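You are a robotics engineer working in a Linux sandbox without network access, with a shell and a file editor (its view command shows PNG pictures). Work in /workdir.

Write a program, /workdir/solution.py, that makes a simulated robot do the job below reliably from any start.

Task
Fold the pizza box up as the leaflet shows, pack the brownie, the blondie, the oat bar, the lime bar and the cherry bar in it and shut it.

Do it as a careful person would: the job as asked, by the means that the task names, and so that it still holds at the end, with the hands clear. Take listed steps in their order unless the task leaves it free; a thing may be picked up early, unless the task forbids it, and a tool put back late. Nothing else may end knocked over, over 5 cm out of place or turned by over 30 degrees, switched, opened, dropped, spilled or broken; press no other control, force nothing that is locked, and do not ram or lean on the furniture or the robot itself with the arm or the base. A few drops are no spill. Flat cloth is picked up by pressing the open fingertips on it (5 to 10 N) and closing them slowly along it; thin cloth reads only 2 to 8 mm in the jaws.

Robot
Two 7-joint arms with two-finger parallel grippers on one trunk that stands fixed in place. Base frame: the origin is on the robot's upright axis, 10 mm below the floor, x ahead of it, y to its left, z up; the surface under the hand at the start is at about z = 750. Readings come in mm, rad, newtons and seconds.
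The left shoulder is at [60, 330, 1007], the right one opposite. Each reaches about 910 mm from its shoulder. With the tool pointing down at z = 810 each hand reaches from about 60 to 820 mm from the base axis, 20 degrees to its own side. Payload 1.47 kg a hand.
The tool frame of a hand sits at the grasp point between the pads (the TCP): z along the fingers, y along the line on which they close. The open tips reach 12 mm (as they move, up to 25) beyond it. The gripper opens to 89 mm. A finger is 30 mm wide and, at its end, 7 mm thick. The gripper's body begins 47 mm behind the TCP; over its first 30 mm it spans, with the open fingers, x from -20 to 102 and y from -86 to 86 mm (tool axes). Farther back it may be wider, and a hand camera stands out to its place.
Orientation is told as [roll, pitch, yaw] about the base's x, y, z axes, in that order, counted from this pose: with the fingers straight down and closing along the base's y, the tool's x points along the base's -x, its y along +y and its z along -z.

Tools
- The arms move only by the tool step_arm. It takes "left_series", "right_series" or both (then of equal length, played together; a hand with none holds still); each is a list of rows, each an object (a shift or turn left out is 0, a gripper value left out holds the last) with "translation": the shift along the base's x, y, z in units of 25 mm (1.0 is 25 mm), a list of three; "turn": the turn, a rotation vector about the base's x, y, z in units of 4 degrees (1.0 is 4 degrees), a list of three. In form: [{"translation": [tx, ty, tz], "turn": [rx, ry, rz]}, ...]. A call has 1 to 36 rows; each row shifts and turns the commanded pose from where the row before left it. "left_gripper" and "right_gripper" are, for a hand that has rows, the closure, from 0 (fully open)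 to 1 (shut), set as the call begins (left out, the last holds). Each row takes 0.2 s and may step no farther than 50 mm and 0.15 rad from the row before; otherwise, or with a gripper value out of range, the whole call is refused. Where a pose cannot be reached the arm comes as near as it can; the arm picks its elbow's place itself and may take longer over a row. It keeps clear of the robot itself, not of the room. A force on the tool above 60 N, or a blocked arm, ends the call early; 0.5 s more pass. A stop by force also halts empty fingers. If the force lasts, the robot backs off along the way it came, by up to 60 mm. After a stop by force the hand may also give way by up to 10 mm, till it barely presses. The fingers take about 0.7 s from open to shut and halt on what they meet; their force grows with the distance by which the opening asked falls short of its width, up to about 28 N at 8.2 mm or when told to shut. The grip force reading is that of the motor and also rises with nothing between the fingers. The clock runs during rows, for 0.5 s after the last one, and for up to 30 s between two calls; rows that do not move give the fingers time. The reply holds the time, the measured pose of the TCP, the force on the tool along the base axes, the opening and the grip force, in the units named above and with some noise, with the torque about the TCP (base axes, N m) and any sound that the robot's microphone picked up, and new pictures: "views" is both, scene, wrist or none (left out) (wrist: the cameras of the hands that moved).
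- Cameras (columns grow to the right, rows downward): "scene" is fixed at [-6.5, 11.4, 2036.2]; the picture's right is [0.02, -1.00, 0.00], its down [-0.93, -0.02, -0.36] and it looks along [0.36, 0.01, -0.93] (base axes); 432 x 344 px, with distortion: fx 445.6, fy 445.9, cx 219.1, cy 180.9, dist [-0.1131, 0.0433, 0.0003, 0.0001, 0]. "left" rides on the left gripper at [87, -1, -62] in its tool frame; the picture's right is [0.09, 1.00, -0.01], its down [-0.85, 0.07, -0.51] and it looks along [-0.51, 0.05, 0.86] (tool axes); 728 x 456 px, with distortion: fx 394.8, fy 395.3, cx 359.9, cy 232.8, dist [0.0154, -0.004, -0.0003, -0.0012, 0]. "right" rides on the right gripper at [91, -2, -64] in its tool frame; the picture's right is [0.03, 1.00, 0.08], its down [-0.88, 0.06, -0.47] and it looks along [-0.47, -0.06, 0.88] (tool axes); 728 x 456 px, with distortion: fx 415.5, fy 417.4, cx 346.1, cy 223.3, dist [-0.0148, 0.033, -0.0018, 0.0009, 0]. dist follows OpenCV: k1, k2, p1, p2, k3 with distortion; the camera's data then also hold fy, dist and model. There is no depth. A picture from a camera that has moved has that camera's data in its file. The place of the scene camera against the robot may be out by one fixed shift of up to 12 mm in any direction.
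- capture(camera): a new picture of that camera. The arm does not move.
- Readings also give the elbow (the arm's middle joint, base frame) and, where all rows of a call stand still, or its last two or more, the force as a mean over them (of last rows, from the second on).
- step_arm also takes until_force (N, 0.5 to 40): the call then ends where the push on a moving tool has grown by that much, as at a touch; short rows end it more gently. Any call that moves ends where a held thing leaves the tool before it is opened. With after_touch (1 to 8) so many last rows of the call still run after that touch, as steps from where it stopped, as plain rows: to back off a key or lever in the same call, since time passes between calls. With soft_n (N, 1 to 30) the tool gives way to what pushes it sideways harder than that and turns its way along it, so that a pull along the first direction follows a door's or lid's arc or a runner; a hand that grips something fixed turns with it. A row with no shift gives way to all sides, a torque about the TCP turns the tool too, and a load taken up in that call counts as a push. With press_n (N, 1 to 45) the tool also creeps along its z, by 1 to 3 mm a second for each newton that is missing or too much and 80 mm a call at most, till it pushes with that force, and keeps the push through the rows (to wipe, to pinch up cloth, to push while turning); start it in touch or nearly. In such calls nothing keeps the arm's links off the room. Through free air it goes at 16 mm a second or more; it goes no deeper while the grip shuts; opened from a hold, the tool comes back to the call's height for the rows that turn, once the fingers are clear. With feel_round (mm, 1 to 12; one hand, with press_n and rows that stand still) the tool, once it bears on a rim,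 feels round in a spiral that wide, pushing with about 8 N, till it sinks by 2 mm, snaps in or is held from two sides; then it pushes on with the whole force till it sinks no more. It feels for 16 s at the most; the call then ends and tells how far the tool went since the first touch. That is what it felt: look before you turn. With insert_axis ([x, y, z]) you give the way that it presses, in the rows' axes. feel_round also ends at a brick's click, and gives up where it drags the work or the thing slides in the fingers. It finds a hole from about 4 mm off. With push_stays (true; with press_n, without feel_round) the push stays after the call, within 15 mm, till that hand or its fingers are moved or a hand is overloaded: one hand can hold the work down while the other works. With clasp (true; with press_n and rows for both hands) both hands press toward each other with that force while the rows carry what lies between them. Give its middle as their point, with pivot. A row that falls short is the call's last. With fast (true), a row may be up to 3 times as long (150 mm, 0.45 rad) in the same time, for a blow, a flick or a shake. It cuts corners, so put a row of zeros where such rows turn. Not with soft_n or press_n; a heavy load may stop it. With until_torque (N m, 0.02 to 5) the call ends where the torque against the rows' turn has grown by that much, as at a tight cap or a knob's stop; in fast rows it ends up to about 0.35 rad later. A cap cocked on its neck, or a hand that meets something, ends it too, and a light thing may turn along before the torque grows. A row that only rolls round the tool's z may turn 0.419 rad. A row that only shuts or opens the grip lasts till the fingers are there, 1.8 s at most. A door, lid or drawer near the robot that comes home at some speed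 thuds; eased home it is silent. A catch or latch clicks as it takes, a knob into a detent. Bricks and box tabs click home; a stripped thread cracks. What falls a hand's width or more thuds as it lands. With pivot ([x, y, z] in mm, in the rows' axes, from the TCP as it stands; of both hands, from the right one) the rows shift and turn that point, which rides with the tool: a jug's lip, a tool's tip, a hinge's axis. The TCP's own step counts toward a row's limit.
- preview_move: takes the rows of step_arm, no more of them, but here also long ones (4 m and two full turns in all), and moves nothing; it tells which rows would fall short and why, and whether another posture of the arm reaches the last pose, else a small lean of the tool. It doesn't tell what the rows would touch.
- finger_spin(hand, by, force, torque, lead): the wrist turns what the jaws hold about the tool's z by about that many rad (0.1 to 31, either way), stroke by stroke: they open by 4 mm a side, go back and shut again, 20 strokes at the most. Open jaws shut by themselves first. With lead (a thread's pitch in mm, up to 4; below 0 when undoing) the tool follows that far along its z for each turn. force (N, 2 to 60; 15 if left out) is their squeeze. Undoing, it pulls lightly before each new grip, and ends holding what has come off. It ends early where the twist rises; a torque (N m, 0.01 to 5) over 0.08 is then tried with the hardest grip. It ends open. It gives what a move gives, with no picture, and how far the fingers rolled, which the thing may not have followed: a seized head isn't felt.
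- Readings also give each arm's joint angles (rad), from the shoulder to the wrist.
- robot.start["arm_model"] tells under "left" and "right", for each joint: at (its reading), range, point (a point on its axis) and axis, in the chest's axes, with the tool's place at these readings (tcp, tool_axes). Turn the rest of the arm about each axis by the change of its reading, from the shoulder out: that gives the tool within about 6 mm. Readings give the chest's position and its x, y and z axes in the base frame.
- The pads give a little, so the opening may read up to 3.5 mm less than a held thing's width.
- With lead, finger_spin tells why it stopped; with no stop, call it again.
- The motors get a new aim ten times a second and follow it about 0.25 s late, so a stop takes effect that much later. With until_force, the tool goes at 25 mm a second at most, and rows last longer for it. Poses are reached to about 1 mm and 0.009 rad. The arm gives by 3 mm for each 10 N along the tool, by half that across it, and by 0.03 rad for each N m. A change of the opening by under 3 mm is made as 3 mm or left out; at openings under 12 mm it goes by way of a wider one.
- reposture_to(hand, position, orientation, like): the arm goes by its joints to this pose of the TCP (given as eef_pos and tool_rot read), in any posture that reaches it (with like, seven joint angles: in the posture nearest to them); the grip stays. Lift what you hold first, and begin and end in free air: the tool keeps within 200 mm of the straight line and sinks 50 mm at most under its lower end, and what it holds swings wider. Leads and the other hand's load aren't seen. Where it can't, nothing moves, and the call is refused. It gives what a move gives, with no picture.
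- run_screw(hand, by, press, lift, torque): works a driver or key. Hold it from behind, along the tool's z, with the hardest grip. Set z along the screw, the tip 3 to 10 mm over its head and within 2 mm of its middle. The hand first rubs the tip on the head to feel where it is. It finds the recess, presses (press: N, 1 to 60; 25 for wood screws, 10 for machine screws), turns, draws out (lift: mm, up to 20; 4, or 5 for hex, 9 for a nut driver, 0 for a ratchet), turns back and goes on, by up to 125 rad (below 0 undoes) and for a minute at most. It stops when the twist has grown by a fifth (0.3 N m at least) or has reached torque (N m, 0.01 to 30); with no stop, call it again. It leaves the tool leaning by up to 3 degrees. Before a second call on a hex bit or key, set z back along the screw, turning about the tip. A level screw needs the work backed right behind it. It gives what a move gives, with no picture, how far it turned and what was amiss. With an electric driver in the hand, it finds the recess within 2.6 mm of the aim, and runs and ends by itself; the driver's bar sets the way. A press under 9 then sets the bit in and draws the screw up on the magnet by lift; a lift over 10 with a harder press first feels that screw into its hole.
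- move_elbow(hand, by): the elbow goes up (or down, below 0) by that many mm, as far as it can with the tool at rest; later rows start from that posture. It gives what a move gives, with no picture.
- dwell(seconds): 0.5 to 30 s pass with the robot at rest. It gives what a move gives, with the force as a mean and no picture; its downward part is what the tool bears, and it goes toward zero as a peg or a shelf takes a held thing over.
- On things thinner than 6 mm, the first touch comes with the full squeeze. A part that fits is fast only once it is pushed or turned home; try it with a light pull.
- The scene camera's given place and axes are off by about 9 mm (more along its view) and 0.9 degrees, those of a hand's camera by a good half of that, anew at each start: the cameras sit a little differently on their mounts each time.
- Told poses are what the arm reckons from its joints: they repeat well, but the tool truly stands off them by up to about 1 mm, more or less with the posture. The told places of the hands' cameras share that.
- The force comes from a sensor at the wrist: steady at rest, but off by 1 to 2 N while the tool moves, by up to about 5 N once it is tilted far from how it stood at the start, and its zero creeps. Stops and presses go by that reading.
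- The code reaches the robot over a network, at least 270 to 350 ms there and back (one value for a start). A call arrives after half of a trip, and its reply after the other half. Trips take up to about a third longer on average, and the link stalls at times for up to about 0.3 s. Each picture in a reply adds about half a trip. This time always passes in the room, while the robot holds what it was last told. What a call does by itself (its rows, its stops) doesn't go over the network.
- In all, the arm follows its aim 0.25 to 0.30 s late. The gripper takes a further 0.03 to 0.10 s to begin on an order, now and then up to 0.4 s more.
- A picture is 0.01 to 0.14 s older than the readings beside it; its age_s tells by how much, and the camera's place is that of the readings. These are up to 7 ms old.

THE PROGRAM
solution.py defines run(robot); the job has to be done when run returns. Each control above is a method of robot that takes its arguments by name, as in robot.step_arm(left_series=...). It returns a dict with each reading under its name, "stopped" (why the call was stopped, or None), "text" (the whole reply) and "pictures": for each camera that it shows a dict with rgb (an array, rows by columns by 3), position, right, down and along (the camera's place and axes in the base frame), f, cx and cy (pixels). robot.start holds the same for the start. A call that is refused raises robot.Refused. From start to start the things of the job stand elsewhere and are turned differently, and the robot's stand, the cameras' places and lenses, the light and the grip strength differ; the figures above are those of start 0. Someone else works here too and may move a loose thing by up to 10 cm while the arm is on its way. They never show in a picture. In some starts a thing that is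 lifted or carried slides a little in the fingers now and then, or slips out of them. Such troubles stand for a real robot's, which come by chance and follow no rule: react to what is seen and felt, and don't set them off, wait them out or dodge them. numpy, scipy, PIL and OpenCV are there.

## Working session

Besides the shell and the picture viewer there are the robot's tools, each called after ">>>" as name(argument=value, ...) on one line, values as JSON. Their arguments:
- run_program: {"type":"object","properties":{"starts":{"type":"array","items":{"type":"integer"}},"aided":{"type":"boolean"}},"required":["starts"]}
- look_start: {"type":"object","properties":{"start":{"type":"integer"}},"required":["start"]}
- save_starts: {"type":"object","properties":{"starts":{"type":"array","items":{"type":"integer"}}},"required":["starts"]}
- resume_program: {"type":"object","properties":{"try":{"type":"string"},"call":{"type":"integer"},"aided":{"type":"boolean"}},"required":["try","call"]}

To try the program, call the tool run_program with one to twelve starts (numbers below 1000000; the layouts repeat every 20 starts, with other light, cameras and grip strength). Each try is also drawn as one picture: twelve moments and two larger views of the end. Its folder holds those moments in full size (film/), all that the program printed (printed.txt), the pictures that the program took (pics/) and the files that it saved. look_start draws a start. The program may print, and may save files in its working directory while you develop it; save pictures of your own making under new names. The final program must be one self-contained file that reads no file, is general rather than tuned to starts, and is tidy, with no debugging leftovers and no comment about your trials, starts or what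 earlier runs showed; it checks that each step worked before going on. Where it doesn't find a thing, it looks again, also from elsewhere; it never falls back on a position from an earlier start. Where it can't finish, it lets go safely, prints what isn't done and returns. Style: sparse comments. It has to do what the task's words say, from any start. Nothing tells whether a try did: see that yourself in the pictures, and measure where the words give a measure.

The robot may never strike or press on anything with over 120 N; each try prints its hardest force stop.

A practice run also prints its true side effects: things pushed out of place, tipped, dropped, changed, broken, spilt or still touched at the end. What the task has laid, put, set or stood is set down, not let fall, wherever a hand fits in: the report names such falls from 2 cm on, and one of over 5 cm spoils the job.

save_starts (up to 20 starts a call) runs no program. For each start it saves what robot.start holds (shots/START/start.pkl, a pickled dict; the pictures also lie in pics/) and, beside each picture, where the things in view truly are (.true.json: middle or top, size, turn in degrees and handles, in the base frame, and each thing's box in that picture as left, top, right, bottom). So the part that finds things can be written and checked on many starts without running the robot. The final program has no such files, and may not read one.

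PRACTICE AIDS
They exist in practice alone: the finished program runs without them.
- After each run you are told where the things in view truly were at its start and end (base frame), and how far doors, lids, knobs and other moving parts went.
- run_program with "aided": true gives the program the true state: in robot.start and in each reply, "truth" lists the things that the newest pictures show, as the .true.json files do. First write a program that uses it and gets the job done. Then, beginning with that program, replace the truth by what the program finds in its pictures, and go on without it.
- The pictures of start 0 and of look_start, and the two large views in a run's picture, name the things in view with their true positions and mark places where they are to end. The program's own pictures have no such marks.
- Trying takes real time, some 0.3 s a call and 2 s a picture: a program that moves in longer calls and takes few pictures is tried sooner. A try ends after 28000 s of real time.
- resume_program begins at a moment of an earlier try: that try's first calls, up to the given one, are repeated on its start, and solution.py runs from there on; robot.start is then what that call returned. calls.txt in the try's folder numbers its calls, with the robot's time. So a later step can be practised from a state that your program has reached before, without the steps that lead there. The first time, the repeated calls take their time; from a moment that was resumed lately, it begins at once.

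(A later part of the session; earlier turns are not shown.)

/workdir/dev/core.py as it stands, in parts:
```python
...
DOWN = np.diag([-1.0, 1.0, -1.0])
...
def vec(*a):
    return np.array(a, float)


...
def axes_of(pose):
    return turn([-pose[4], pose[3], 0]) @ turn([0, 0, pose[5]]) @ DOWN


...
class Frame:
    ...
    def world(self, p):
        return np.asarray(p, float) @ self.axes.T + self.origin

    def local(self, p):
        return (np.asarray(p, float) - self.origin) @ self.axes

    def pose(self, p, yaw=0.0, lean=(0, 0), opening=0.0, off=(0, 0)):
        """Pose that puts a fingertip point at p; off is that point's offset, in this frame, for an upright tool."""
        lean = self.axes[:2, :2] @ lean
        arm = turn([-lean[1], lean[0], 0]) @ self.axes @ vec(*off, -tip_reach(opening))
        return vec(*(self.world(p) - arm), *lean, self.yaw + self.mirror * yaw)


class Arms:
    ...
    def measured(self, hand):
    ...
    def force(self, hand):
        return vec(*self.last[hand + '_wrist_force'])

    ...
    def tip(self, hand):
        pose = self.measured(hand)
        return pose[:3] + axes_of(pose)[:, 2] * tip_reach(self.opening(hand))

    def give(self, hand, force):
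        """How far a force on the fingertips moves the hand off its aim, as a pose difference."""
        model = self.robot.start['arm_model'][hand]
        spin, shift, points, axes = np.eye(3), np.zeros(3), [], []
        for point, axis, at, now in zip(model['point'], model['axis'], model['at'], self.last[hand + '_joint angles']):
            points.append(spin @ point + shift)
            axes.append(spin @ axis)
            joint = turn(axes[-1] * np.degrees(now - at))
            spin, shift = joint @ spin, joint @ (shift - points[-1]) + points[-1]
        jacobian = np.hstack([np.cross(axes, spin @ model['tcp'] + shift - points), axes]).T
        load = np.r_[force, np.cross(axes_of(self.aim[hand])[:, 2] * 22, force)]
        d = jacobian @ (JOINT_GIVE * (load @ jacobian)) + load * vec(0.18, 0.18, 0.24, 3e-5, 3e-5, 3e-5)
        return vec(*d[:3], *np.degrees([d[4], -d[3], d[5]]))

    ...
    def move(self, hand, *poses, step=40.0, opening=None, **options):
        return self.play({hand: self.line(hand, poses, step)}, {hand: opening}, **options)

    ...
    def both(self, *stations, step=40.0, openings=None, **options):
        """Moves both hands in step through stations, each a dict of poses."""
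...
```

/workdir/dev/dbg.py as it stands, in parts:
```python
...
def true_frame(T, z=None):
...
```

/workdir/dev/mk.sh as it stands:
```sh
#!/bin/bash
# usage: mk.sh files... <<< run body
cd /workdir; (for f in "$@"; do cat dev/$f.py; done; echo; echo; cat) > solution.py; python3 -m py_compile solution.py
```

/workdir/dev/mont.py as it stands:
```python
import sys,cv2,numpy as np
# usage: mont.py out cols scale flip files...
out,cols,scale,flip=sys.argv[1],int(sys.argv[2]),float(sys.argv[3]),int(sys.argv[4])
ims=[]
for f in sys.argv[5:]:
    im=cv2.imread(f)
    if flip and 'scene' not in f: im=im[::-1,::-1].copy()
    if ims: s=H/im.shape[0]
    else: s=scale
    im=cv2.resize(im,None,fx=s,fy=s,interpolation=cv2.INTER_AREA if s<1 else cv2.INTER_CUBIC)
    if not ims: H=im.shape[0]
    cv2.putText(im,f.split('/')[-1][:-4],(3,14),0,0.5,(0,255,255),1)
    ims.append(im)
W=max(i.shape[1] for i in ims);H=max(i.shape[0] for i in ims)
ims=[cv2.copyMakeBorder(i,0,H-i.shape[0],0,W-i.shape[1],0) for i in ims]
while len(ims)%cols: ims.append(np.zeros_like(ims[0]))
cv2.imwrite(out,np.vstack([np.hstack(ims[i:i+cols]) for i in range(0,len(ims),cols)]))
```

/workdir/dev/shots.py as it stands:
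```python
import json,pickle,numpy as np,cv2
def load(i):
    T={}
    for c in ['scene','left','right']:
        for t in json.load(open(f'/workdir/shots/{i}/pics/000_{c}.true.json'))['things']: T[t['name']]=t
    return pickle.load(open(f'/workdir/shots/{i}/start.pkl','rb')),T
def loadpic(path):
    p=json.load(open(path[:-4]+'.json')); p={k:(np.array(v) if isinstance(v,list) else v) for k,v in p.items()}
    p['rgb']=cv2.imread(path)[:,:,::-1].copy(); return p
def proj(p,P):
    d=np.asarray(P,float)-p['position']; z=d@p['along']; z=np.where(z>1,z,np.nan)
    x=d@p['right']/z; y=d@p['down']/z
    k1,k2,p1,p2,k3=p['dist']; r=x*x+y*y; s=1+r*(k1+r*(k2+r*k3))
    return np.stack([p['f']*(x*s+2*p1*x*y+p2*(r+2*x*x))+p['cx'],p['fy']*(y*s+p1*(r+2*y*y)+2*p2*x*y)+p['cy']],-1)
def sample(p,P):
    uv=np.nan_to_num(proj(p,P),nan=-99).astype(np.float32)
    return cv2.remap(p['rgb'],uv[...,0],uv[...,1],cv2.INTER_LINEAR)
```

View /workdir/start0/pics/000_scene.png

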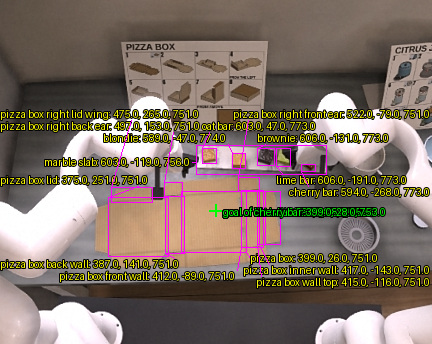

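View /workdir/v/a.png

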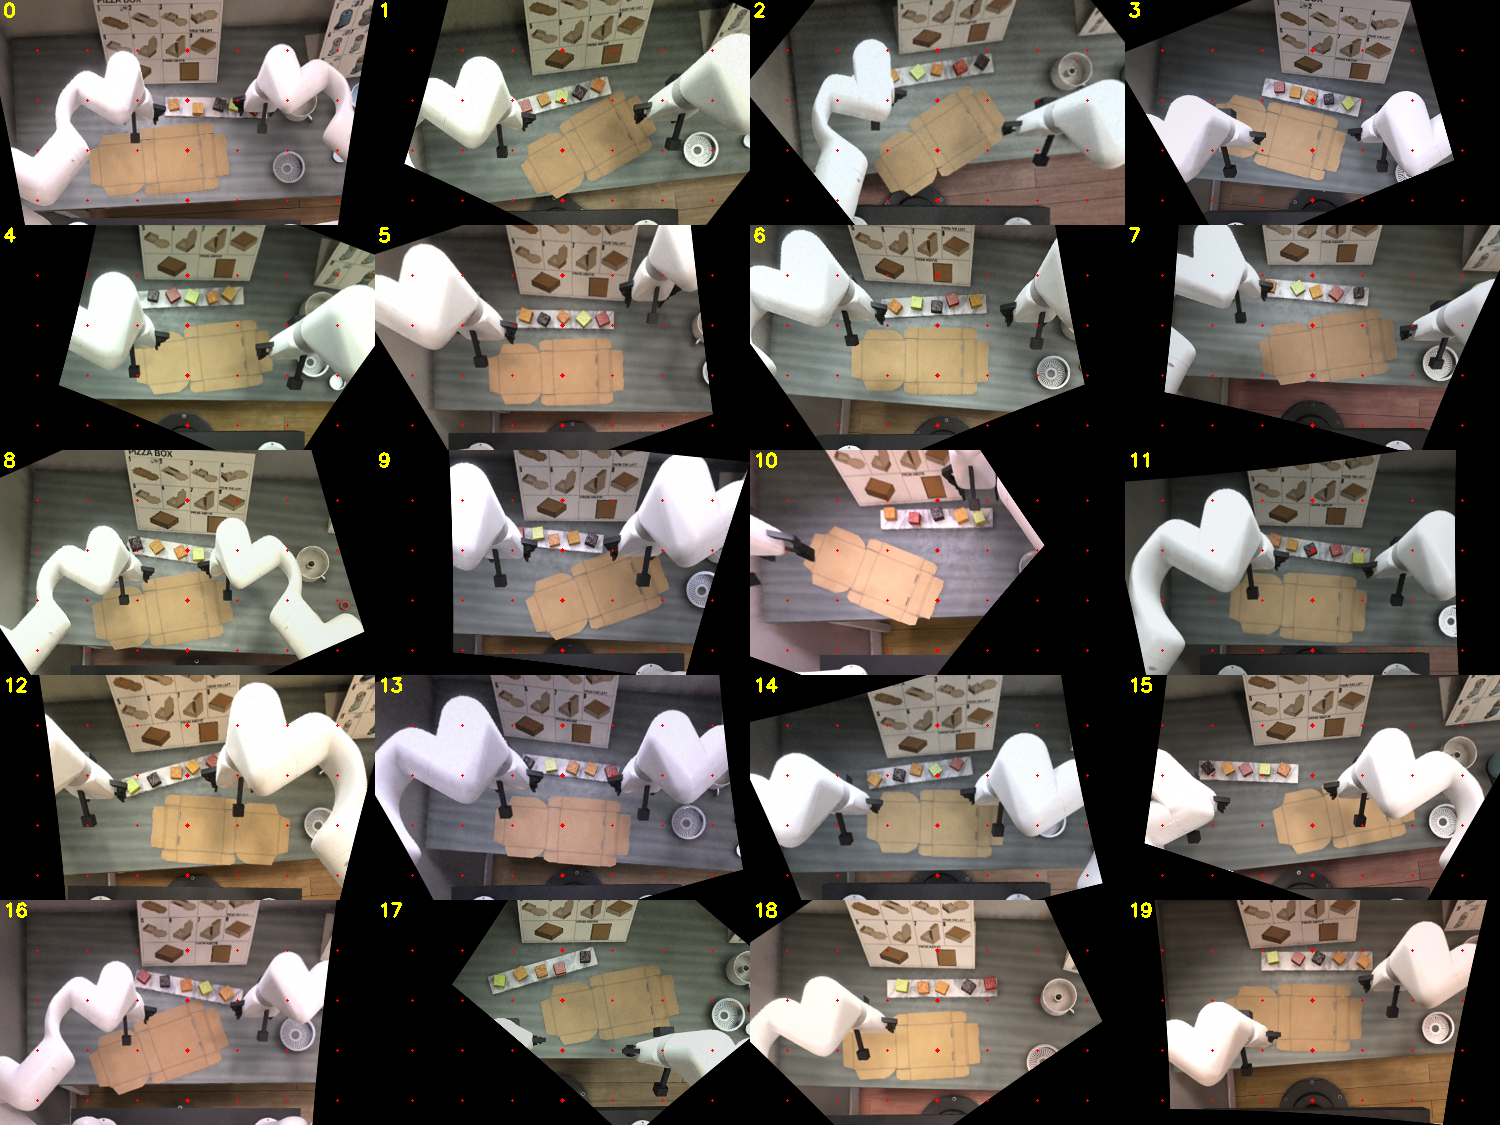

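```bash
cd /workdir && ls runs | tail -30 && for r in 051 052 067 068; do echo "== $r"; sed -n '/^def run/,$p' runs/${r}_start6/solution.py; done; cat shots/6/pics/000_scene.true.json | head -c 3500; nproc
```

```text
039_start6
040_start6
041_start6
042_start6
043_start6
044_start6
045_start6
046_start6
047_start6
048_start6
049_start6
050_start6
051_start6
052_start6
053_start6
054_start6
055_start6
056_start6
057_start6
058_start6
059_start6
060_start6
061_start6
062_start6
063_start6
064_start6
065_start6
066_start6
067_start6
068_start6
== 051
def run(robot):
    j = Job(robot, 733); a = j.arms; A, B = j.A, j.B; F = j.box
    Q = lambda y, z, lean=0: F.pose((0, y, z), -270, (0, lean), 0, (0, -15))
    G = lambda y, z: a.give(A, F.axes @ vec(0, y, z))
    a.move(A, Q(-58, 3, -2) - G(0, 3), step=3, views='wrist'); front_log(j, 'low')
    for y, z, f in ((-66, 3, 6), (-69, 3.5, 12), (-73, 4, 15), (-77, 4, 17), (-80, 4, 18), (-83.3, 4, 19), (-83.3, 4, 24)):
        a.move(A, Q(y, z, -1) - G(f, 0), step=2, views='wrist'); front_log(j, 'y%d' % y)
    a.move(A, Q(-65, 8), step=4, views='both'); front_log(j, 'off')
    a.move(A, Q(-30, 12), Q(-30, 80), views='both'); front_log(j, 'up')
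== 052
def run(robot):
    j = Job(robot, 733); a = j.arms; A, B = j.A, j.B; F = j.box
    Q = lambda y, z, lean=0: F.pose((0, y, z), -270, (0, lean), 0, (0, 0))
    G = lambda y, z: a.give(A, F.axes @ vec(0, y, z))
    a.move(A, Q(-87, 70), Q(-87, 56), views='wrist'); front_log(j, 'low')
    for z, f in ((53, 5), (52, 10), (51, 15), (51, 22), (51, 30), (51, 40)):
        a.move(A, Q(-87, z) - G(0, f), step=2, views='wrist'); front_log(j, 'f%d' % f)
    a.move(A, Q(-87, 80), views='both'); front_log(j, 'up')
== 067
def run(robot):
    j = Job(robot, 733); a = j.arms; A, B = j.A, j.B; F = j.box
    j.fold_lid_parts(172, 2, 138); j.relocate(); j.close()
== 068
def run(robot):
    j = Job(robot); a = j.arms
    T = truth(robot, ('scene',))
    bars = sorted([T[n] for n in ('brownie', 'blondie', 'oat bar', 'lime bar', 'cherry bar') if n in T], key=lambda t: t['centre'][1])
    h = 'right'
    a.move('left', vec(350, 330, 1000, 0, 0, 0))
    for w in (70, 60, 56, 52, 48, 44, 40, 44, 60):
        a.rest(h, 1, opening=w); print('free', w, a.opening(h), a.last[h + '_grasp_force'], end='; ')
    print()
    for t, most in zip(bars, (1, 2, 3, 4, 6)):
        x, y, _ = t['centre']; z = t['foot_top_z'][0]; w = t['size'][0]
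        yaw = -90 + wrap(t['yaw'], 90)
        P = lambda dz: vec(x, y, z + dz + tip_reach(w), 0, 0, yaw)
        a.move(h, P(90), P(30), opening=w + 16); a.aim[h] = a.measured(h); a.move(h, P(4), step=10)
        print(t['name'], t['size'], a.force(h), end=': ')
        for d in np.arange(-2, most + .1, 1):
            a.rest(h, 1, opening=w + 6); a.rest(h, 1, opening=w - d)
            print('%.0f o%.1f g%.1f' % (d, a.opening(h), a.last[h + '_grasp_force']), end='; ')
        a.move(h, P(14), step=5); r = robot.dwell(seconds=1); print('\n  lifted', r[h + '_mean force'], r[h + '_opening'], r[h + '_grasp_force'], truth(robot, [h]).get(t['name'], {}).get('centre'))
        a.move(h, P(4), step=5); a.rest(h, 1, opening=w + 16); a.move(h, P(90))
{"time_s": 0.0, "things": [{"name": "pizza box", "centre": [460.0, -27.0, 734.0], "size": [173.0, 183.0, 3.0], "yaw": 0.0, "tilt": 0, "foot_top_z": [733.0, 736.0], "box": [178, 181, 268, 267]}, {"name": "brownie", "centre": [668.0, -16.0, 755.0], "size": [45.0, 45.0, 21.0], "yaw": -3.0, "tilt": 0, "foot_top_z": [744.0, 765.0], "box": [238, 140, 258, 161]}, {"name": "pizza box inside", "top": [460.0, -25.0, 736.0], "size": [146.0, 146.0], "yaw": 0.0}, {"name": "blondie", "centre": [692.0, -168.0, 755.0], "size": [44.0, 44.0, 22.0], "yaw": 16.0, "tilt": 0, "foot_top_z": [744.0, 766.0], "box": [294, 154, 312, 172]}, {"name": "oat bar", "centre": [666.0, 146.0, 755.0], "size": [44.0, 44.0, 22.0], "yaw": 142.0, "tilt": 0, "foot_top_z": [744.0, 766.0], "box": [184, 121, 204, 141]}, {"name": "lime bar", "centre": [681.0, 62.0, 756.0], "size": [44.0, 44.0, 24.0], "yaw": 172.0, "tilt": 0, "foot_top_z": [744.0, 768.0], "box": [214, 126, 234, 148]}, {"name": "cherry bar", "centre": [694.0, -77.0, 756.0], "size": [44.0, 44.0, 24.0], "yaw": 20.0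, "tilt": 0, "foot_top_z": [744.0, 768.0], "box": [264, 141, 281, 160]}, {"name": "pizza box right lid wing", "centre": [563.0, 202.0, 734.0], "handles": [[576.0, 212.0, 734.0]], "moves": "turns", "axis": [-0.01, -1.0, 0.0], "pivot": [544.0, 199.0, 734.0], "now": 0.0, "shut_open": [90.0, 0.0], "box": [134, 144, 186, 174]}, {"name": "pizza box lid", "centre": [462.0, 199.0, 734.0], "moves": "turns", "axis": [1.0, -0.01, 0.0], "pivot": [461.0, 113.0, 734.0], "now": 0.0, "shut_open": [90.0, 0.0], "box": [103, 153, 187, 230]}, {"name": "pizza box right back ear", "centre": [572.0, 87.0, 734.0], "handles": [[568.0, 108.0, 734.0]], "moves": "turns", "axis": [1.0, -0.01, 0.0], "pivot": [572.0, 60.0, 734.0], "now": 0.0, "shut_open": [90.0, 0.0], "box": [188, 162, 212, 180]}, {"name": "pizza box back wall", "centre": [461.0, 89.0, 734.0], "moves": "turns", "axis": [1.0, -0.01, 0.0], "pivot": [461.0, 65.0, 734.0], "now": -0.0, "shut_open": [90.0, 0.0], "box": [160, 174, 204, 238]}, {"name": "pizza box lid flap", "centre": [463.0, 305.0, 734.0], "handles": [[463.0, 318.0, 734.0]], "moves": "turns", "axis": [1.0, -0.01, 0.0], "pivot": [463.0, 286.0, 734.0], "now": 0.0, "shut_open": [90.0, 0.0], "box": [93, 154, 130, 202]}, {"name": "pizza box left lid wing", "centre": [362.0, 203.0, 734.0], "handles": [[348.0, 214.0, 734.0]], "moves": "turns", "axis": [0.01, 1.0, 0.0], "pivot": [380.0, 200.0, 734.0], "now": 0.0, "shut_open": [90.0, 0.0], "box": [103, 205, 159, 236]}, {"name": "pizza box inner wall", "centre": [459.0, -197.0, 734.0], "handles": [[459.0, -213.0, 734.0]], "moves": "turns", "axis": [-1.0, 0.01, 0.0], "pivot": [459.0, -173.0, 734.0], "now": 0.0, "shut_open": [90.0, 0.0], "box": [265, 215, 303, 280]}, {"name": "pizza box left back ear", "centre": [351.0, 89.0, 734.0], "handles":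 [[361.0, 109.0, 734.0]], "moves": "turns", "axis": [1.0, -0.01, 0.0], "pivot": [350.0, 62.0, 734.0], "now": 0.0, "shut_open": [90.0, 0.0], "box": [153, 231, 179, 255]}, {"name": "pizza box wall top", "centre": [459.0, -170.0, 734.0], "moves": "turns", "axis": [-1.0, 0.01, 0.0], "pivot": [459.0, -167.0, 734.0], "now": -0.0, "shut_open": [90.0, 0.0], "box": [262, 213, 287, 274]}]}2
```

```bash
cd /workdir && ls runs/067_start6 runs/067_start6/pics | head -30; cat runs/067_start6/pics/$(ls runs/067_start6/pics | grep json | head -1); df -h /workdir | tail -1; python3 dev/mont.py v/b.png 2 0.9 1 shots/6/pics/000_left.png shots/6/pics/000_right.png shots/9/pics/000_left.png shots/9/pics/000_right.png; python3 -c "import cv2,scipy,numpy,sys;print(cv2.__version__,scipy.__version__,numpy.__version__,sys.version)"
```

```text
runs/067_start6:
calls.txt
film
film.png
pics
printed.txt
solution.py

runs/067_start6/pics:
149_scene.json
149_scene.png
150_scene.json
150_scene.png
151_left.json
151_left.png
152_right.json
152_right.png
156_scene.json
156_scene.png
157_left.json
157_left.png
158_left.json
158_left.png
159_left.json
159_left.png
161_left.json
161_left.png
162_left.json
162_left.png
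163_left.json
{"position": [231.5, -92.1, 1657.2], "right": [0.3793, -0.9253, 0.0], "down": [-0.8623, -0.3535, -0.3626], "along": [0.3355, 0.1375, -0.932], "f": 363.3, "cx": 219.7, "cy": 179.7, "fy": 362.4, "dist": [-0.0885, 0.0304, -0.0003, -0.0016, 0], "model": "radial", "age_s": 0.051}/dev/vda        252G  2.0G   80G   3% /
4.12.0 1.16.1 2.3.5 3.13.15 (main, Aug  5 2026, 12:25:43) [GCC 15.3.0]
```

View /workdir/v/b.png

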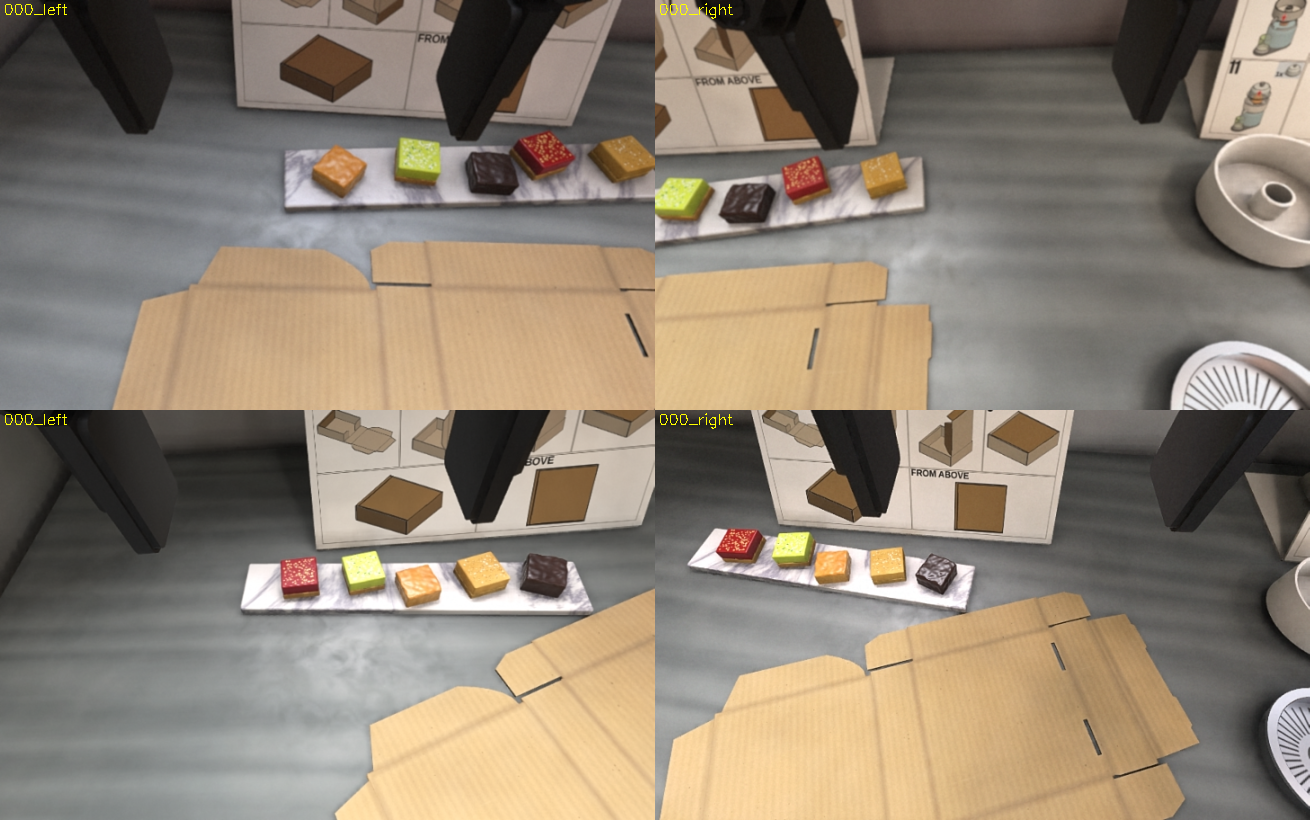

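```bash
cd /workdir && python3 - <<'EOF'
import sys; sys.path.insert(0,'dev')
from shots import *
for i in range(20):
    s,T=load(i)
    print(i, np.round(s['left_eef_pos']), np.round(s['right_eef_pos']), np.round(s['left_tool_rot'],2), T['pizza box']['centre'], T['pizza box']['yaw'], np.round(s['pictures']['scene']['position']), s['chest position'])
m=s['arm_model']['left']; print({k:np.round(v,2).tolist() for k,v in m.items()})
EOF
cat >> dev/core.py <<'EOF'

    def azimuth(self, hand, p):
        d = p[:2] - self.shoulder(hand)
        return np.degrees(np.arctan2(d[1], d[0]))

    def shoulder(self, hand):
        return vec(*self.robot.start['arm_model'][hand]['point'][0][:2]) + self.last['chest position'][:2]

    def reposture(self, hand, pose):
        """Goes to pose with the elbow up, in the upright plane through shoulder and hand."""
        s, azimuth = (-1 if hand == 'left' else 1), self.azimuth(hand, pose)
        like = [s * np.radians(azimuth), 0, 0, 1.9, 0, 1.2, np.radians(s * (azimuth - pose[5])) - np.pi]
        angles = Rotation.from_matrix(axes_of(pose) @ DOWN).as_euler('xyz')
        self.last = self.robot.reposture_to(hand=hand, position=pose[:3].tolist(), orientation=angles.tolist(),
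                                            like=[float(q) for q in like])
        self.aim[hand] = pose
EOF
dev/mk.sh core dbg <<'EOF'
import pickle
def run(robot):
    a = Arms(robot)
    T = {t['name']: t for t in robot.start['truth']}; F = true_frame(T); rec = []
    S = {'left': 1, 'right': -1}
    def keep(tag):
        rec.append({k: v for k, v in a.last.items() if k != 'text'} | {'tag': tag})
    a.both({h: vec(360, 170 * s, 1080, 0, 0, 0) for h, s in S.items()}, openings={'left': 0, 'right': 0})
    for h, s in S.items(): a.reposture(h, vec(330, 170 * s, 1100, 12, 0, 0))
    print(np.round(a.last['left_joint angles'], 2).tolist(), a.measured('left') - a.aim['left'])
    c = F.world([0, 80, 0]); x, y = np.clip(c[0], 380, 520), np.clip(c[1], -100, 100)
    a.both(dict(a.aim), dict(a.aim), views='both'); keep('v0')
    for yaw, dx, dy, z, lx, ly in ((90, 0, 200, 1060, 0, 8), (180, 50, 150, 1020, -8, 0), (270, 0, 200, 920, 0, 0)):
        P = {h: vec(x + dx, y + dy * s, z, lx, ly * s, yaw * s) for h, s in S.items()}
        a.both(P, P, views='wrist'); keep('v%d' % yaw)
    for h, s in S.items():
        P = lambda z: F.pose((0, 110 + 110 * s * F.mirror, z), 270 * s * F.mirror)
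        a.move(h, P(150), P(12)); f0 = a.force(h)
        why = a.move(h, P(-8), step=1.5, until_force=3); keep('touch' + h)
        print(h, why, F.local(a.tip(h)), a.force(h) - f0, end=' ')
        a.move(h, P(150))
    pickle.dump(rec, open('rec.pkl', 'wb'))
EOF
```

```text
0 [ 440.  144. 1029.] [ 486. -227.  991.] [0. 0. 0.] [399.0, 26.0, 751.0] 6.0 [  -6.   11. 2036.] [0.1, 0.1, 1007.1]
1 [ 427.  178. 1014.] [ 432. -233. 1056.] [0. 0. 0.] [460.0, -171.0, 744.0] 29.0 [ 205.   63. 1684.] [-0.0, 0.0, 1006.9]
2 [519. 230. 976.] [ 423. -188. 1031.] [0. 0. 0.] [469.0, -78.0, 736.0] 33.0 [ 300.  199. 1714.] [-0.1, -0.2, 1007.0]
3 [ 417.  204. 1054.] [ 427. -179. 1032.] [ 0. -0.  0.] [453.0, 86.0, 738.0] -15.0 [ 307.  -38. 1736.] [0.1, -0.0, 1006.9]
4 [ 438.  152. 1018.] [ 402. -229. 1036.] [ 0. -0.  0.] [467.0, -139.0, 741.0] 6.0 [ 260.   54. 1658.] [0.1, -0.0, 1006.9]
5 [ 433.  162. 1024.] [ 560. -274.  976.] [ 0.  0. -0.] [408.0, -58.0, 739.0] 2.0 [ 166.  -90. 1640.] [0.0, -0.1, 1007.1]
6 [524. 177. 981.] [ 504. -286. 1024.] [ 0. -0.  0.] [460.0, -27.0, 734.0] 0.0 [ 232.  -92. 1657.] [0.0, -0.1, 1007.1]
7 [618. 213. 980.] [ 492. -295. 1005.] [0. 0. 0.] [508.0, -131.0, 734.0] 8.0 [ 344.   44. 1679.] [-0.0, 0.1, 1006.8]
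8 [ 434.  161. 1002.] [ 441. -141. 1025.] [0. 0. 0.] [389.0, 18.0, 747.0] 9.0 [ 106.  -80. 2029.] [-0.1, 0.0, 1006.9]
9 [ 437.  154. 1051.] [ 429. -174. 1072.] [ 0. -0.  0.] [427.0, -192.0, 750.0] 19.0 [ 192.   -3. 1696.] [0.0, -0.0, 1006.9]
10 [ 406.  222. 1078.] [ 627. -224.  981.] [0. 0. 0.] [452.0, 169.0, 745.0] -22.0 [ 170. -322. 1589.] [-0.2, -0.0, 1007.2]
11 [ 434.  163. 1060.] [ 420. -195. 1010.] [0. 0. 0.] [351.0, -15.0, 740.0] -5.0 [ 251.   51. 1694.] [-0.0, 0.1, 1007.1]
12 [ 417.  200. 1027.] [ 437. -153. 1059.] [ 0. -0.  0.] [392.0, -59.0, 735.0] 177.0 [ 178.  -75. 1680.] [-0.2, -0.1, 1007.0]
13 [ 449.  112. 1054.] [ 450. -219. 1016.] [0. 0. 0.] [380.0, -63.0, 732.0] -5.0 [ 212.  -76. 1682.] [-0.2, 0.1, 1007.0]
14 [ 416.  202. 1038.] [ 434. -162. 1067.] [0. 0. 0.] [407.0, -77.0, 748.0] -2.0 [ 288.  -41. 1680.] [-0.2, -0.2, 1007.1]
15 [ 420.  330. 1047.] [ 456.  -78. 1035.] [0. 0. 0.] [476.0, -203.0, 741.0] 11.0 [ 234.  108. 1767.] [0.2, -0.0, 1007.2]
16 [ 422.  189. 1043.] [ 422. -189. 1080.] [ 0.  0. -0.] [428.0, 35.0, 744.0] 19.0 [  78.   83. 2054.] [0.1, -0.1, 1007.1]
17 [440. 144. 989.] [ 409. -216. 1072.] [0. 0. 0.] [600.0, -281.0, 736.0] 10.0 [ 409.   51. 1731.] [-0.0, -0.1, 1006.9]
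18 [ 448.  119. 1038.] [ 339. -617.  999.] [0. 0. 0.] [444.0, 9.0, 741.0] 3.0 [ 237. -193. 1851.] [-0.1, 0.0, 1007.1]
19 [430. 171. 997.] [ 579. -209.  986.] [0. 0. 0.] [533.0, -1.0, 732.0] -1.0 [ 361.   -5. 1703.] [-0.0, -0.1, 1006.9]Traceback (most recent call last):
  File "<stdin>", line 6, in <module>
    return _wrapfunc(a, 'round', decimals=decimals, out=out)
    return _wrapit(obj, method, *args, **kwds)
    result = getattr(arr, method)(*args, **kwds)
numpy._core._exceptions._UFuncOutputCastingError: Cannot cast ufunc 'multiply' output from dtype('float64') to dtype('bool') with casting rule 'same_kind'
```

>>> run_program(starts=[26,32], aided=true)

```text
start 26: the program ran to its end; ended at 32 s after 13 calls; force stops 0; side effects: none; picture: runs/069_start26/film.png
truly, at the start (base frame, mm): pizza box middle [460.0, -27.0, 734.0], turned 0.0 degrees; brownie middle [668.0, -16.0, 755.0], turned -3.0 degrees; pizza box inside top [460.0, -25.0, 736.0], turned 0.0 degrees; blondie middle [692.0, -168.0, 755.0], turned 16.0 degrees; oat bar middle [666.0, 146.0, 755.0], turned 142.0 degrees; lime bar middle [681.0, 62.0, 756.0], turned 172.0 degrees; cherry bar middle [694.0, -77.0, 756.0], turned 20.0 degrees; pizza box inner wall middle [459.0, -197.0, 734.0], turned to 0.0 degrees (shut 90.0, open 0.0); pizza box back wall middle [461.0, 89.0, 734.0], turned to -0.0 degrees (shut 90.0, open 0.0); pizza box wall top middle [459.0, -170.0, 734.0], turned to -0.0 degrees (shut 90.0, open 0.0); pizza box lid middle [462.0, 199.0, 734.0], turned to 0.0 degrees (shut 90.0, open 0.0); pizza box front wall middle [459.0, -143.0, 734.0], turned to -0.0 degrees (shut 90.0, open 0.0); pizza box left back ear middle [351.0, 89.0, 734.0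], turned to 0.0 degrees (shut 90.0, open 0.0); pizza box left lid wing middle [362.0, 203.0, 734.0], turned to 0.0 degrees (shut 90.0, open 0.0); pizza box left front ear middle [349.0, -144.0, 734.0], turned to -0.0 degrees (shut 90.0, open 0.0); pizza box right lid wing middle [563.0, 202.0, 734.0], turned to 0.0 degrees (shut 90.0, open 0.0)
truly, at the end (base frame, mm): pizza box middle [461.0, -27.0, 734.0], turned 0.0 degrees; brownie middle [668.0, -16.0, 755.0], turned -3.0 degrees; pizza box inside top [461.0, -25.0, 736.0], turned 0.0 degrees; blondie middle [692.0, -168.0, 755.0], turned 16.0 degrees; oat bar middle [666.0, 146.0, 755.0], turned 142.0 degrees; lime bar middle [681.0, 62.0, 756.0], turned 172.0 degrees; cherry bar middle [694.0, -77.0, 756.0], turned 20.0 degrees; pizza box lid middle [463.0, 199.0, 734.0], turned to 0.0 degrees (shut 90.0, open 0.0); pizza box left lid wing middle [362.0, 204.0, 734.0], turned to 0.0 degrees (shut 90.0, open 0.0); pizza box right lid wing middle [564.0, 202.0, 734.0], turned to 0.0 degrees (shut 90.0, open 0.0); pizza box back wall middle [462.0, 89.0, 734.0], turned to -0.0 degrees (shut 90.0, open 0.0); pizza box left side middle [350.0, -26.0, 734.0], turned to 0.0 degrees (shut 90.0, open 0.0); pizza box lid flap middle [464.0, 305.0, 734.0], turned to 0.0 degrees (shut 90.0, open 0.0); pizza box right side middle [572.0, -28.0, 734.0], turned to 0.0 degrees (shut 90.0, open 0.0); pizza box front wall middle [460.0, -143.0, 734.0], turned to 0.0 degrees (shut 90.0, open 0.0); pizza box wall top middle [460.0, -170.0, 734.0], turned to -0.0 degrees (shut 90.0, open 0.0)
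truly, parts that move: pizza box inner wall turns from 90 (shut) to 0 (open) degrees: 0 at the start, 0 to 0 on the way, 0 at the end; pizza box back wall turns from 90 (shut) to 0 (open) degrees: -0 at the start, -0 to -0 on the way, -0 at the end; pizza box wall top turns from 90 (shut) to 0 (open) degrees: -0 at the start, -0 to -0 on the way, -0 at the end; pizza box lid turns from 90 (shut) to 0 (open) degrees: 0 at the start, 0 to 0 on the way, 0 at the end; pizza box front wall turns from 90 (shut) to 0 (open) degrees: -0 at the start, -0 to -0 on the way, 0 at the end; pizza box left back ear turns from 90 (shut) to 0 (open) degrees: 0 at the start, 0 to 0 on the way, 0 at the end; pizza box left lid wing turns from 90 (shut) to 0 (open) degrees: 0 at the start, 0 to 0 on the way, 0 at the end; pizza box left front ear turns from 90 (shut) to 0 (open) degrees: -0 at the start, -0 to -0 on the way, 0 at the end
[0.86, -0.41, -0.31, 2.02, -0.01, 1.7, -2.55] [-0.1  0.2  0.4 -0.  -0.1  0.1]
left stopped in row 8 (left hand): the force on the tool changed by as much as was asked; the commanded pose now lies on the row's line, as far along as the tool got [  0.9 220.    2.9] [0.4 0.2 0.8] right stopped in row 10 (right hand): the force on the tool changed by as much as was asked; the commanded pose now lies on the row's line, as far along as the tool got [ 0.3 -0.2  1.9] [ 1.1 -0.2  0.8]

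start 32: the program ran to its end; ended at 31 s after 13 calls; force stops 0; side effects: none; picture: runs/069_start32/film.png
truly, at the start (base frame, mm): pizza box middle [392.0, -59.0, 735.0], turned 177.0 degrees; brownie middle [580.0, 125.0, 757.0], turned 120.0 degrees; pizza box inside top [391.0, -60.0, 737.0], turned 177.0 degrees; blondie middle [631.0, -26.0, 757.0], turned -138.0 degrees; oat bar middle [608.0, 39.0, 756.0], turned -92.0 degrees; lime bar middle [553.0, 210.0, 757.0], turned 129.0 degrees; cherry bar middle [652.0, -105.0, 757.0], turned -38.0 degrees; pizza box back wall middle [385.0, -174.0, 735.0], turned to -0.0 degrees (shut 90.0, open 0.0); pizza box left back ear middle [495.0, -180.0, 735.0], turned to 0.0 degrees (shut 90.0, open 0.0); pizza box lid middle [379.0, -285.0, 735.0], turned to 0.0 degrees (shut 90.0, open 0.0); pizza box left lid wing middle [479.0, -293.0, 735.0], turned to 0.0 degrees (shut 90.0, open 0.0); pizza box left side middle [502.0, -65.0, 735.0], turned to 0.0 degrees (shut 90.0, open 0.0); pizza box right back ear middle [275.0, -168.0, 735.0], turned to 0.0 degrees (shut 90.0, open 0.0); pizza box right lid wing middle [278.0, -282.0, 735.0], turned to 0.0 degrees (shut 90.0, open 0.0); pizza box inner wall middle [401.0, 111.0, 735.0], turned to 0.0 degrees (shut 90.0, open 0.0); pizza box wall top middle [399.0, 84.0, 735.0], turned to -0.0 degrees (shut 90.0, open 0.0)
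truly, at the end (base frame, mm): pizza box middle [392.0, -59.0, 735.0], turned 177.0 degrees; brownie middle [580.0, 125.0, 757.0], turned 120.0 degrees; blondie middle [631.0, -26.0, 757.0], turned -138.0 degrees; oat bar middle [608.0, 39.0, 756.0], turned -92.0 degrees; lime bar middle [553.0, 210.0, 757.0], turned 129.0 degrees; cherry bar middle [652.0, -105.0, 757.0], turned -38.0 degrees; pizza box lid middle [380.0, -285.0, 735.0], turned to 0.0 degrees (shut 90.0, open 0.0); pizza box right lid wing middle [279.0, -282.0, 735.0], turned to 0.0 degrees (shut 90.0, open 0.0); pizza box left lid wing middle [480.0, -294.0, 735.0], turned to 0.0 degrees (shut 90.0, open 0.0); pizza box back wall middle [386.0, -174.0, 735.0], turned to -0.0 degrees (shut 90.0, open 0.0); pizza box right side middle [282.0, -53.0, 735.0], turned to 0.0 degrees (shut 90.0, open 0.0); pizza box left side middle [503.0, -65.0, 735.0], turned to 0.0 degrees (shut 90.0, open 0.0); pizza box lid flap middle [374.0, -391.0, 735.0], turned to 0.0 degrees (shut 90.0, open 0.0); pizza box front wall middle [399.0, 57.0, 735.0], turned to 0.0 degrees (shut 90.0, open 0.0); pizza box wall top middle [400.0, 84.0, 735.0], turned to -0.0 degrees (shut 90.0, open 0.0); pizza box right back ear middle [275.0, -168.0, 735.0], turned to 0.0 degrees (shut 90.0, open 0.0)
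truly, parts that move: pizza box back wall turns from 90 (shut) to 0 (open) degrees: -0 at the start, -0 to -0 on the way, -0 at the end; pizza box left back ear turns from 90 (shut) to 0 (open) degrees: 0 at the start, 0 to 0 on the way, 0 at the end; pizza box lid turns from 90 (shut) to 0 (open) degrees: 0 at the start, 0 to 0 on the way, 0 at the end; pizza box left lid wing turns from 90 (shut) to 0 (open) degrees: 0 at the start, 0 to 0 on the way, 0 at the end; pizza box left side turns from 90 (shut) to 0 (open) degrees: 0 at the start, 0 to 0 on the way, 0 at the end; pizza box right back ear turns from 90 (shut) to 0 (open) degrees: 0 at the start, 0 to 0 on the way, 0 at the end; pizza box right lid wing turns from 90 (shut) to 0 (open) degrees: 0 at the start, 0 to 0 on the way, 0 at the end; pizza box inner wall turns from 90 (shut) to 0 (open) degrees: 0 at the start, 0 to 0 on the way, 0 at the end
[0.85, -0.41, -0.3, 2.02, -0.0, 1.7, -2.56] [ 0.5 -0.3  0.5 -0.   0.1  0. ]
left stopped in row 8 (left hand): the force on the tool changed by as much as was asked; the commanded pose now lies on the row's line, as far along as the tool got [-0.3  0.2  2.8] [ 0.  -0.2  0.2] right stopped in row 9 (right hand): the force on the tool changed by as much as was asked; the commanded pose now lies on the row's line, as far along as the tool got [  0.3 220.    2.9] [0.2 0.1 0.9]
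```

```bash
cd /workdir && python3 dev/mont.py v/b.png 3 0.62 1 $(ls runs/069_start32/pics/*.png | grep -v /000_) && ls runs/069_start32 runs/069_start32/pics
```

```text
runs/069_start32:
calls.txt
film
film.png
pics
printed.txt
rec.pkl
solution.py

runs/069_start32/pics:
000_left.json
000_left.png
000_right.json
000_right.png
000_scene.json
000_scene.png
004_left.json
004_left.png
004_right.json
004_right.png
004_scene.json
004_scene.png
005_left.json
005_left.png
005_right.json
005_right.png
006_left.json
006_left.png
006_right.json
006_right.png
008_left.json
008_left.png
008_right.json
008_right.png
```

View /workdir/v/b.png

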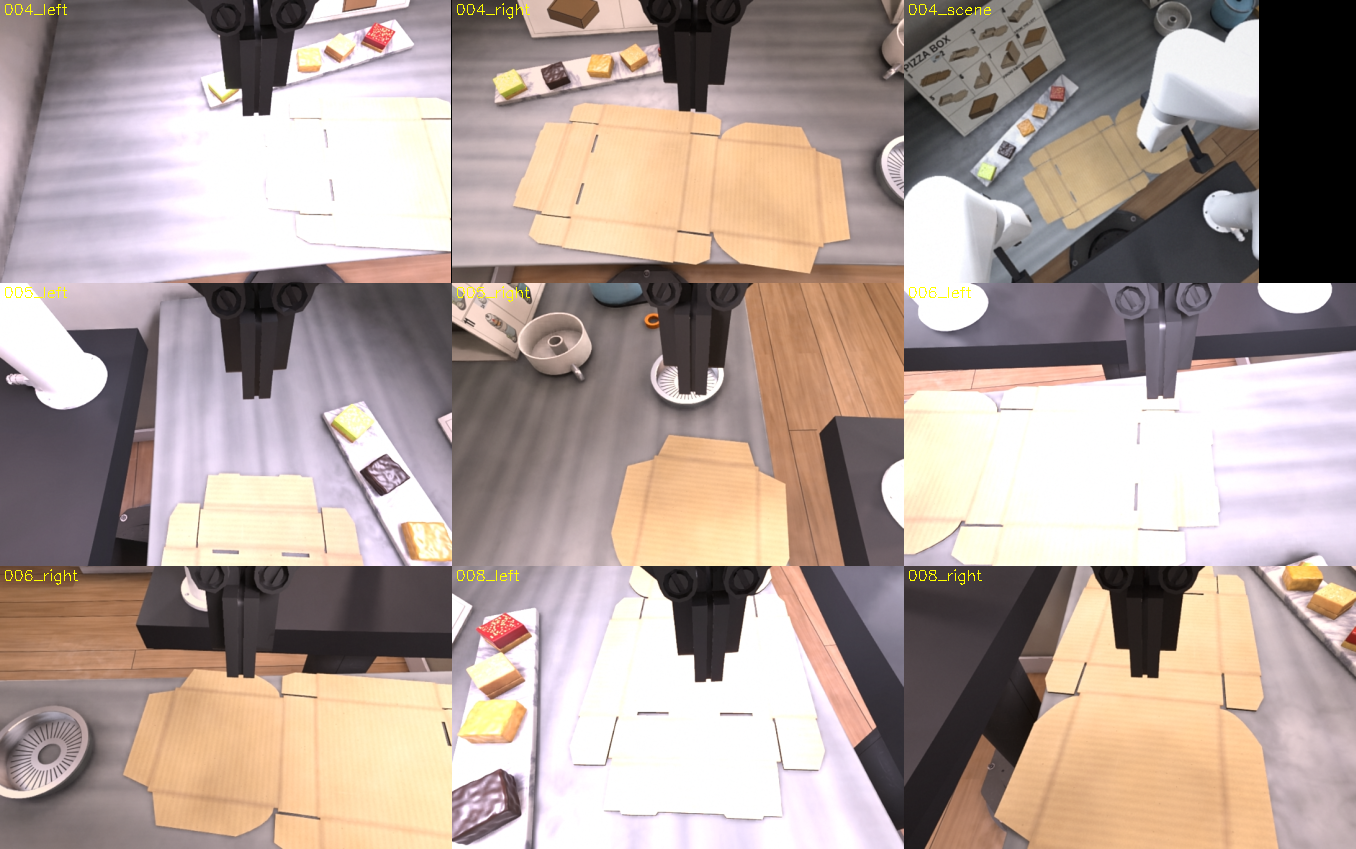

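>>> save_starts(starts=[20,21,22,23,24,25,26,27,28,29,30,31,32,33,34,35,36,37,38,39])

```text
shots/20: start.pkl, pics/000_scene.true.json, pics/000_right.true.json, pics/000_left.true.json
shots/21: start.pkl, pics/000_scene.true.json, pics/000_right.true.json, pics/000_left.true.json
shots/22: start.pkl, pics/000_scene.true.json, pics/000_right.true.json, pics/000_left.true.json
shots/23: start.pkl, pics/000_scene.true.json, pics/000_right.true.json, pics/000_left.true.json
shots/24: start.pkl, pics/000_scene.true.json, pics/000_right.true.json, pics/000_left.true.json
shots/25: start.pkl, pics/000_scene.true.json, pics/000_right.true.json, pics/000_left.true.json
shots/26: start.pkl, pics/000_scene.true.json, pics/000_right.true.json, pics/000_left.true.json
shots/27: start.pkl, pics/000_scene.true.json, pics/000_right.true.json, pics/000_left.true.json
shots/28: start.pkl, pics/000_scene.true.json, pics/000_right.true.json, pics/000_left.true.json
shots/29: start.pkl, pics/000_scene.true.json, pics/000_right.true.json, pics/000_left.true.json
shots/30: start.pkl, pics/000_scene.true.json, pics/000_right.true.json, pics/000_left.true.json
shots/31: start.pkl, pics/000_scene.true.json, pics/000_right.true.json, pics/000_left.true.json
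shots/32: start.pkl, pics/000_scene.true.json, pics/000_right.true.json, pics/000_left.true.json
shots/33: start.pkl, pics/000_scene.true.json, pics/000_right.true.json, pics/000_left.true.json
shots/34: start.pkl, pics/000_scene.true.json, pics/000_right.true.json, pics/000_left.true.json
shots/35: start.pkl, pics/000_scene.true.json, pics/000_right.true.json, pics/000_left.true.json
shots/36: start.pkl, pics/000_scene.true.json, pics/000_right.true.json, pics/000_left.true.json
shots/37: start.pkl, pics/000_scene.true.json, pics/000_right.true.json, pics/000_left.true.json
shots/38: start.pkl, pics/000_scene.true.json, pics/000_right.true.json, pics/000_left.true.json
shots/39: start.pkl, pics/000_scene.true.json, pics/000_right.true.json, pics/000_left.true.json
```

>>> save_starts(starts=[40,41,42,43,44,45,46,47,48,49,50,51,52,53,54,55,56,57,58,59])

```text
shots/40: start.pkl, pics/000_scene.true.json, pics/000_right.true.json, pics/000_left.true.json
shots/41: start.pkl, pics/000_scene.true.json, pics/000_right.true.json, pics/000_left.true.json
shots/42: start.pkl, pics/000_scene.true.json, pics/000_right.true.json, pics/000_left.true.json
shots/43: start.pkl, pics/000_scene.true.json, pics/000_right.true.json, pics/000_left.true.json
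shots/44: start.pkl, pics/000_scene.true.json, pics/000_right.true.json, pics/000_left.true.json
shots/45: start.pkl, pics/000_scene.true.json, pics/000_right.true.json, pics/000_left.true.json
shots/46: start.pkl, pics/000_scene.true.json, pics/000_right.true.json, pics/000_left.true.json
shots/47: start.pkl, pics/000_scene.true.json, pics/000_right.true.json, pics/000_left.true.json
shots/48: start.pkl, pics/000_scene.true.json, pics/000_right.true.json, pics/000_left.true.json
shots/49: start.pkl, pics/000_scene.true.json, pics/000_right.true.json, pics/000_left.true.json
shots/50: start.pkl, pics/000_scene.true.json, pics/000_right.true.json, pics/000_left.true.json
shots/51: start.pkl, pics/000_scene.true.json, pics/000_right.true.json, pics/000_left.true.json
shots/52: start.pkl, pics/000_scene.true.json, pics/000_right.true.json, pics/000_left.true.json
shots/53: start.pkl, pics/000_scene.true.json, pics/000_right.true.json, pics/000_left.true.json
shots/54: start.pkl, pics/000_scene.true.json, pics/000_right.true.json, pics/000_left.true.json
shots/55: start.pkl, pics/000_scene.true.json, pics/000_right.true.json, pics/000_left.true.json
shots/56: start.pkl, pics/000_scene.true.json, pics/000_right.true.json, pics/000_left.true.json
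shots/57: start.pkl, pics/000_scene.true.json, pics/000_right.true.json, pics/000_left.true.json
shots/58: start.pkl, pics/000_scene.true.json, pics/000_right.true.json, pics/000_left.true.json
shots/59: start.pkl, pics/000_scene.true.json, pics/000_right.true.json, pics/000_left.true.json
```

>>> save_starts(starts=[60,61,62,63,64,65,66,67,68,69,70,71,72,73,74,75,76,77,78,79])

```text
shots/60: start.pkl, pics/000_scene.true.json, pics/000_right.true.json, pics/000_left.true.json
shots/61: start.pkl, pics/000_scene.true.json, pics/000_right.true.json, pics/000_left.true.json
shots/62: start.pkl, pics/000_scene.true.json, pics/000_right.true.json, pics/000_left.true.json
shots/63: start.pkl, pics/000_scene.true.json, pics/000_right.true.json, pics/000_left.true.json
shots/64: start.pkl, pics/000_scene.true.json, pics/000_right.true.json, pics/000_left.true.json
shots/65: start.pkl, pics/000_scene.true.json, pics/000_right.true.json, pics/000_left.true.json
shots/66: start.pkl, pics/000_scene.true.json, pics/000_right.true.json, pics/000_left.true.json
shots/67: start.pkl, pics/000_scene.true.json, pics/000_right.true.json, pics/000_left.true.json
shots/68: start.pkl, pics/000_scene.true.json, pics/000_right.true.json, pics/000_left.true.json
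shots/69: start.pkl, pics/000_scene.true.json, pics/000_right.true.json, pics/000_left.true.json
shots/70: start.pkl, pics/000_scene.true.json, pics/000_right.true.json, pics/000_left.true.json
shots/71: start.pkl, pics/000_scene.true.json, pics/000_right.true.json, pics/000_left.true.json
shots/72: start.pkl, pics/000_scene.true.json, pics/000_right.true.json, pics/000_left.true.json
shots/73: start.pkl, pics/000_scene.true.json, pics/000_right.true.json, pics/000_left.true.json
shots/74: start.pkl, pics/000_scene.true.json, pics/000_right.true.json, pics/000_left.true.json
shots/75: start.pkl, pics/000_scene.true.json, pics/000_right.true.json, pics/000_left.true.json
shots/76: start.pkl, pics/000_scene.true.json, pics/000_right.true.json, pics/000_left.true.json
shots/77: start.pkl, pics/000_scene.true.json, pics/000_right.true.json, pics/000_left.true.json
shots/78: start.pkl, pics/000_scene.true.json, pics/000_right.true.json, pics/000_left.true.json
shots/79: start.pkl, pics/000_scene.true.json, pics/000_right.true.json, pics/000_left.true.json
```

```bash
cd /workdir
python3 - <<'EOF'
import sys; sys.path.insert(0,'dev')
from shots import *
ims=[];sat=[]
for i in range(80):
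    s,T=load(i)
    for c in ('left','right','scene'):
        im=s['pictures'][c]['rgb']
        sat.append(((im.min(2)>245).mean(),(im[...,0]>250).mean(),im.mean(),i,c))
w=[x for x in sat if x[4]!='scene']
w.sort(reverse=True)
print([(round(a,3).item(),round(b,2).item(),int(m),i,c) for a,b,m,i,c in w[:14]])
w.sort(key=lambda x:-x[1]); top=w[:12]
print([(round(b,2).item(),i,c) for a,b,m,i,c in w[:30]])
w.sort(key=lambda x:x[2]); 
sel=top+w[:6]+[x for x in w if x[3] in (41,43,47,50,63,70) and x[4]=='left']
for *_,i,c in sel:
    im=load(i)[0]['pictures'][c]['rgb'][::-1,::-1,::-1]
    im=cv2.resize(im,None,fx=1/3,fy=1/3,interpolation=cv2.INTER_AREA); cv2.putText(im,f'{i}{c}',(3,14),0,.5,(0,255,255)); ims.append(im)
cv2.imwrite('v/b.png',np.vstack([np.hstack(ims[i:i+6]) for i in range(0,24,6)]))
EOF
```

```text
[(0.329, 0.39, 190, 32, 'left'), (0.092, 0.13, 160, 50, 'right'), (0.029, 0.33, 158, 49, 'right'), (0.024, 0.14, 157, 16, 'right'), (0.022, 0.13, 148, 55, 'left'), (0.019, 0.15, 150, 0, 'right'), (0.019, 0.31, 173, 47, 'left'), (0.018, 0.04, 150, 33, 'right'), (0.017, 0.26, 165, 64, 'right'), (0.013, 0.14, 143, 73, 'right'), (0.012, 0.03, 119, 10, 'right'), (0.011, 0.07, 136, 69, 'right'), (0.011, 0.09, 149, 68, 'right'), (0.011, 0.01, 130, 18, 'right')]
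[(0.39, 32, 'left'), (0.35, 67, 'left'), (0.33, 49, 'right'), (0.31, 47, 'left'), (0.28, 42, 'right'), (0.28, 78, 'left'), (0.26, 64, 'right'), (0.26, 66, 'left'), (0.25, 42, 'left'), (0.24, 2, 'right'), (0.24, 29, 'left'), (0.23, 73, 'left'), (0.2, 45, 'right'), (0.2, 79, 'left'), (0.19, 37, 'left'), (0.18, 36, 'right'), (0.18, 66, 'right'), (0.17, 60, 'left'), (0.16, 61, 'right'), (0.16, 12, 'left'), (0.15, 0, 'right'), (0.15, 72, 'right'), (0.14, 32, 'right'), (0.14, 37, 'right'), (0.14, 73, 'right'), (0.14, 16, 'right'), (0.14, 14, 'right'), (0.13, 50, 'right'), (0.13, 4, 'left'), (0.13, 55, 'left')]
```

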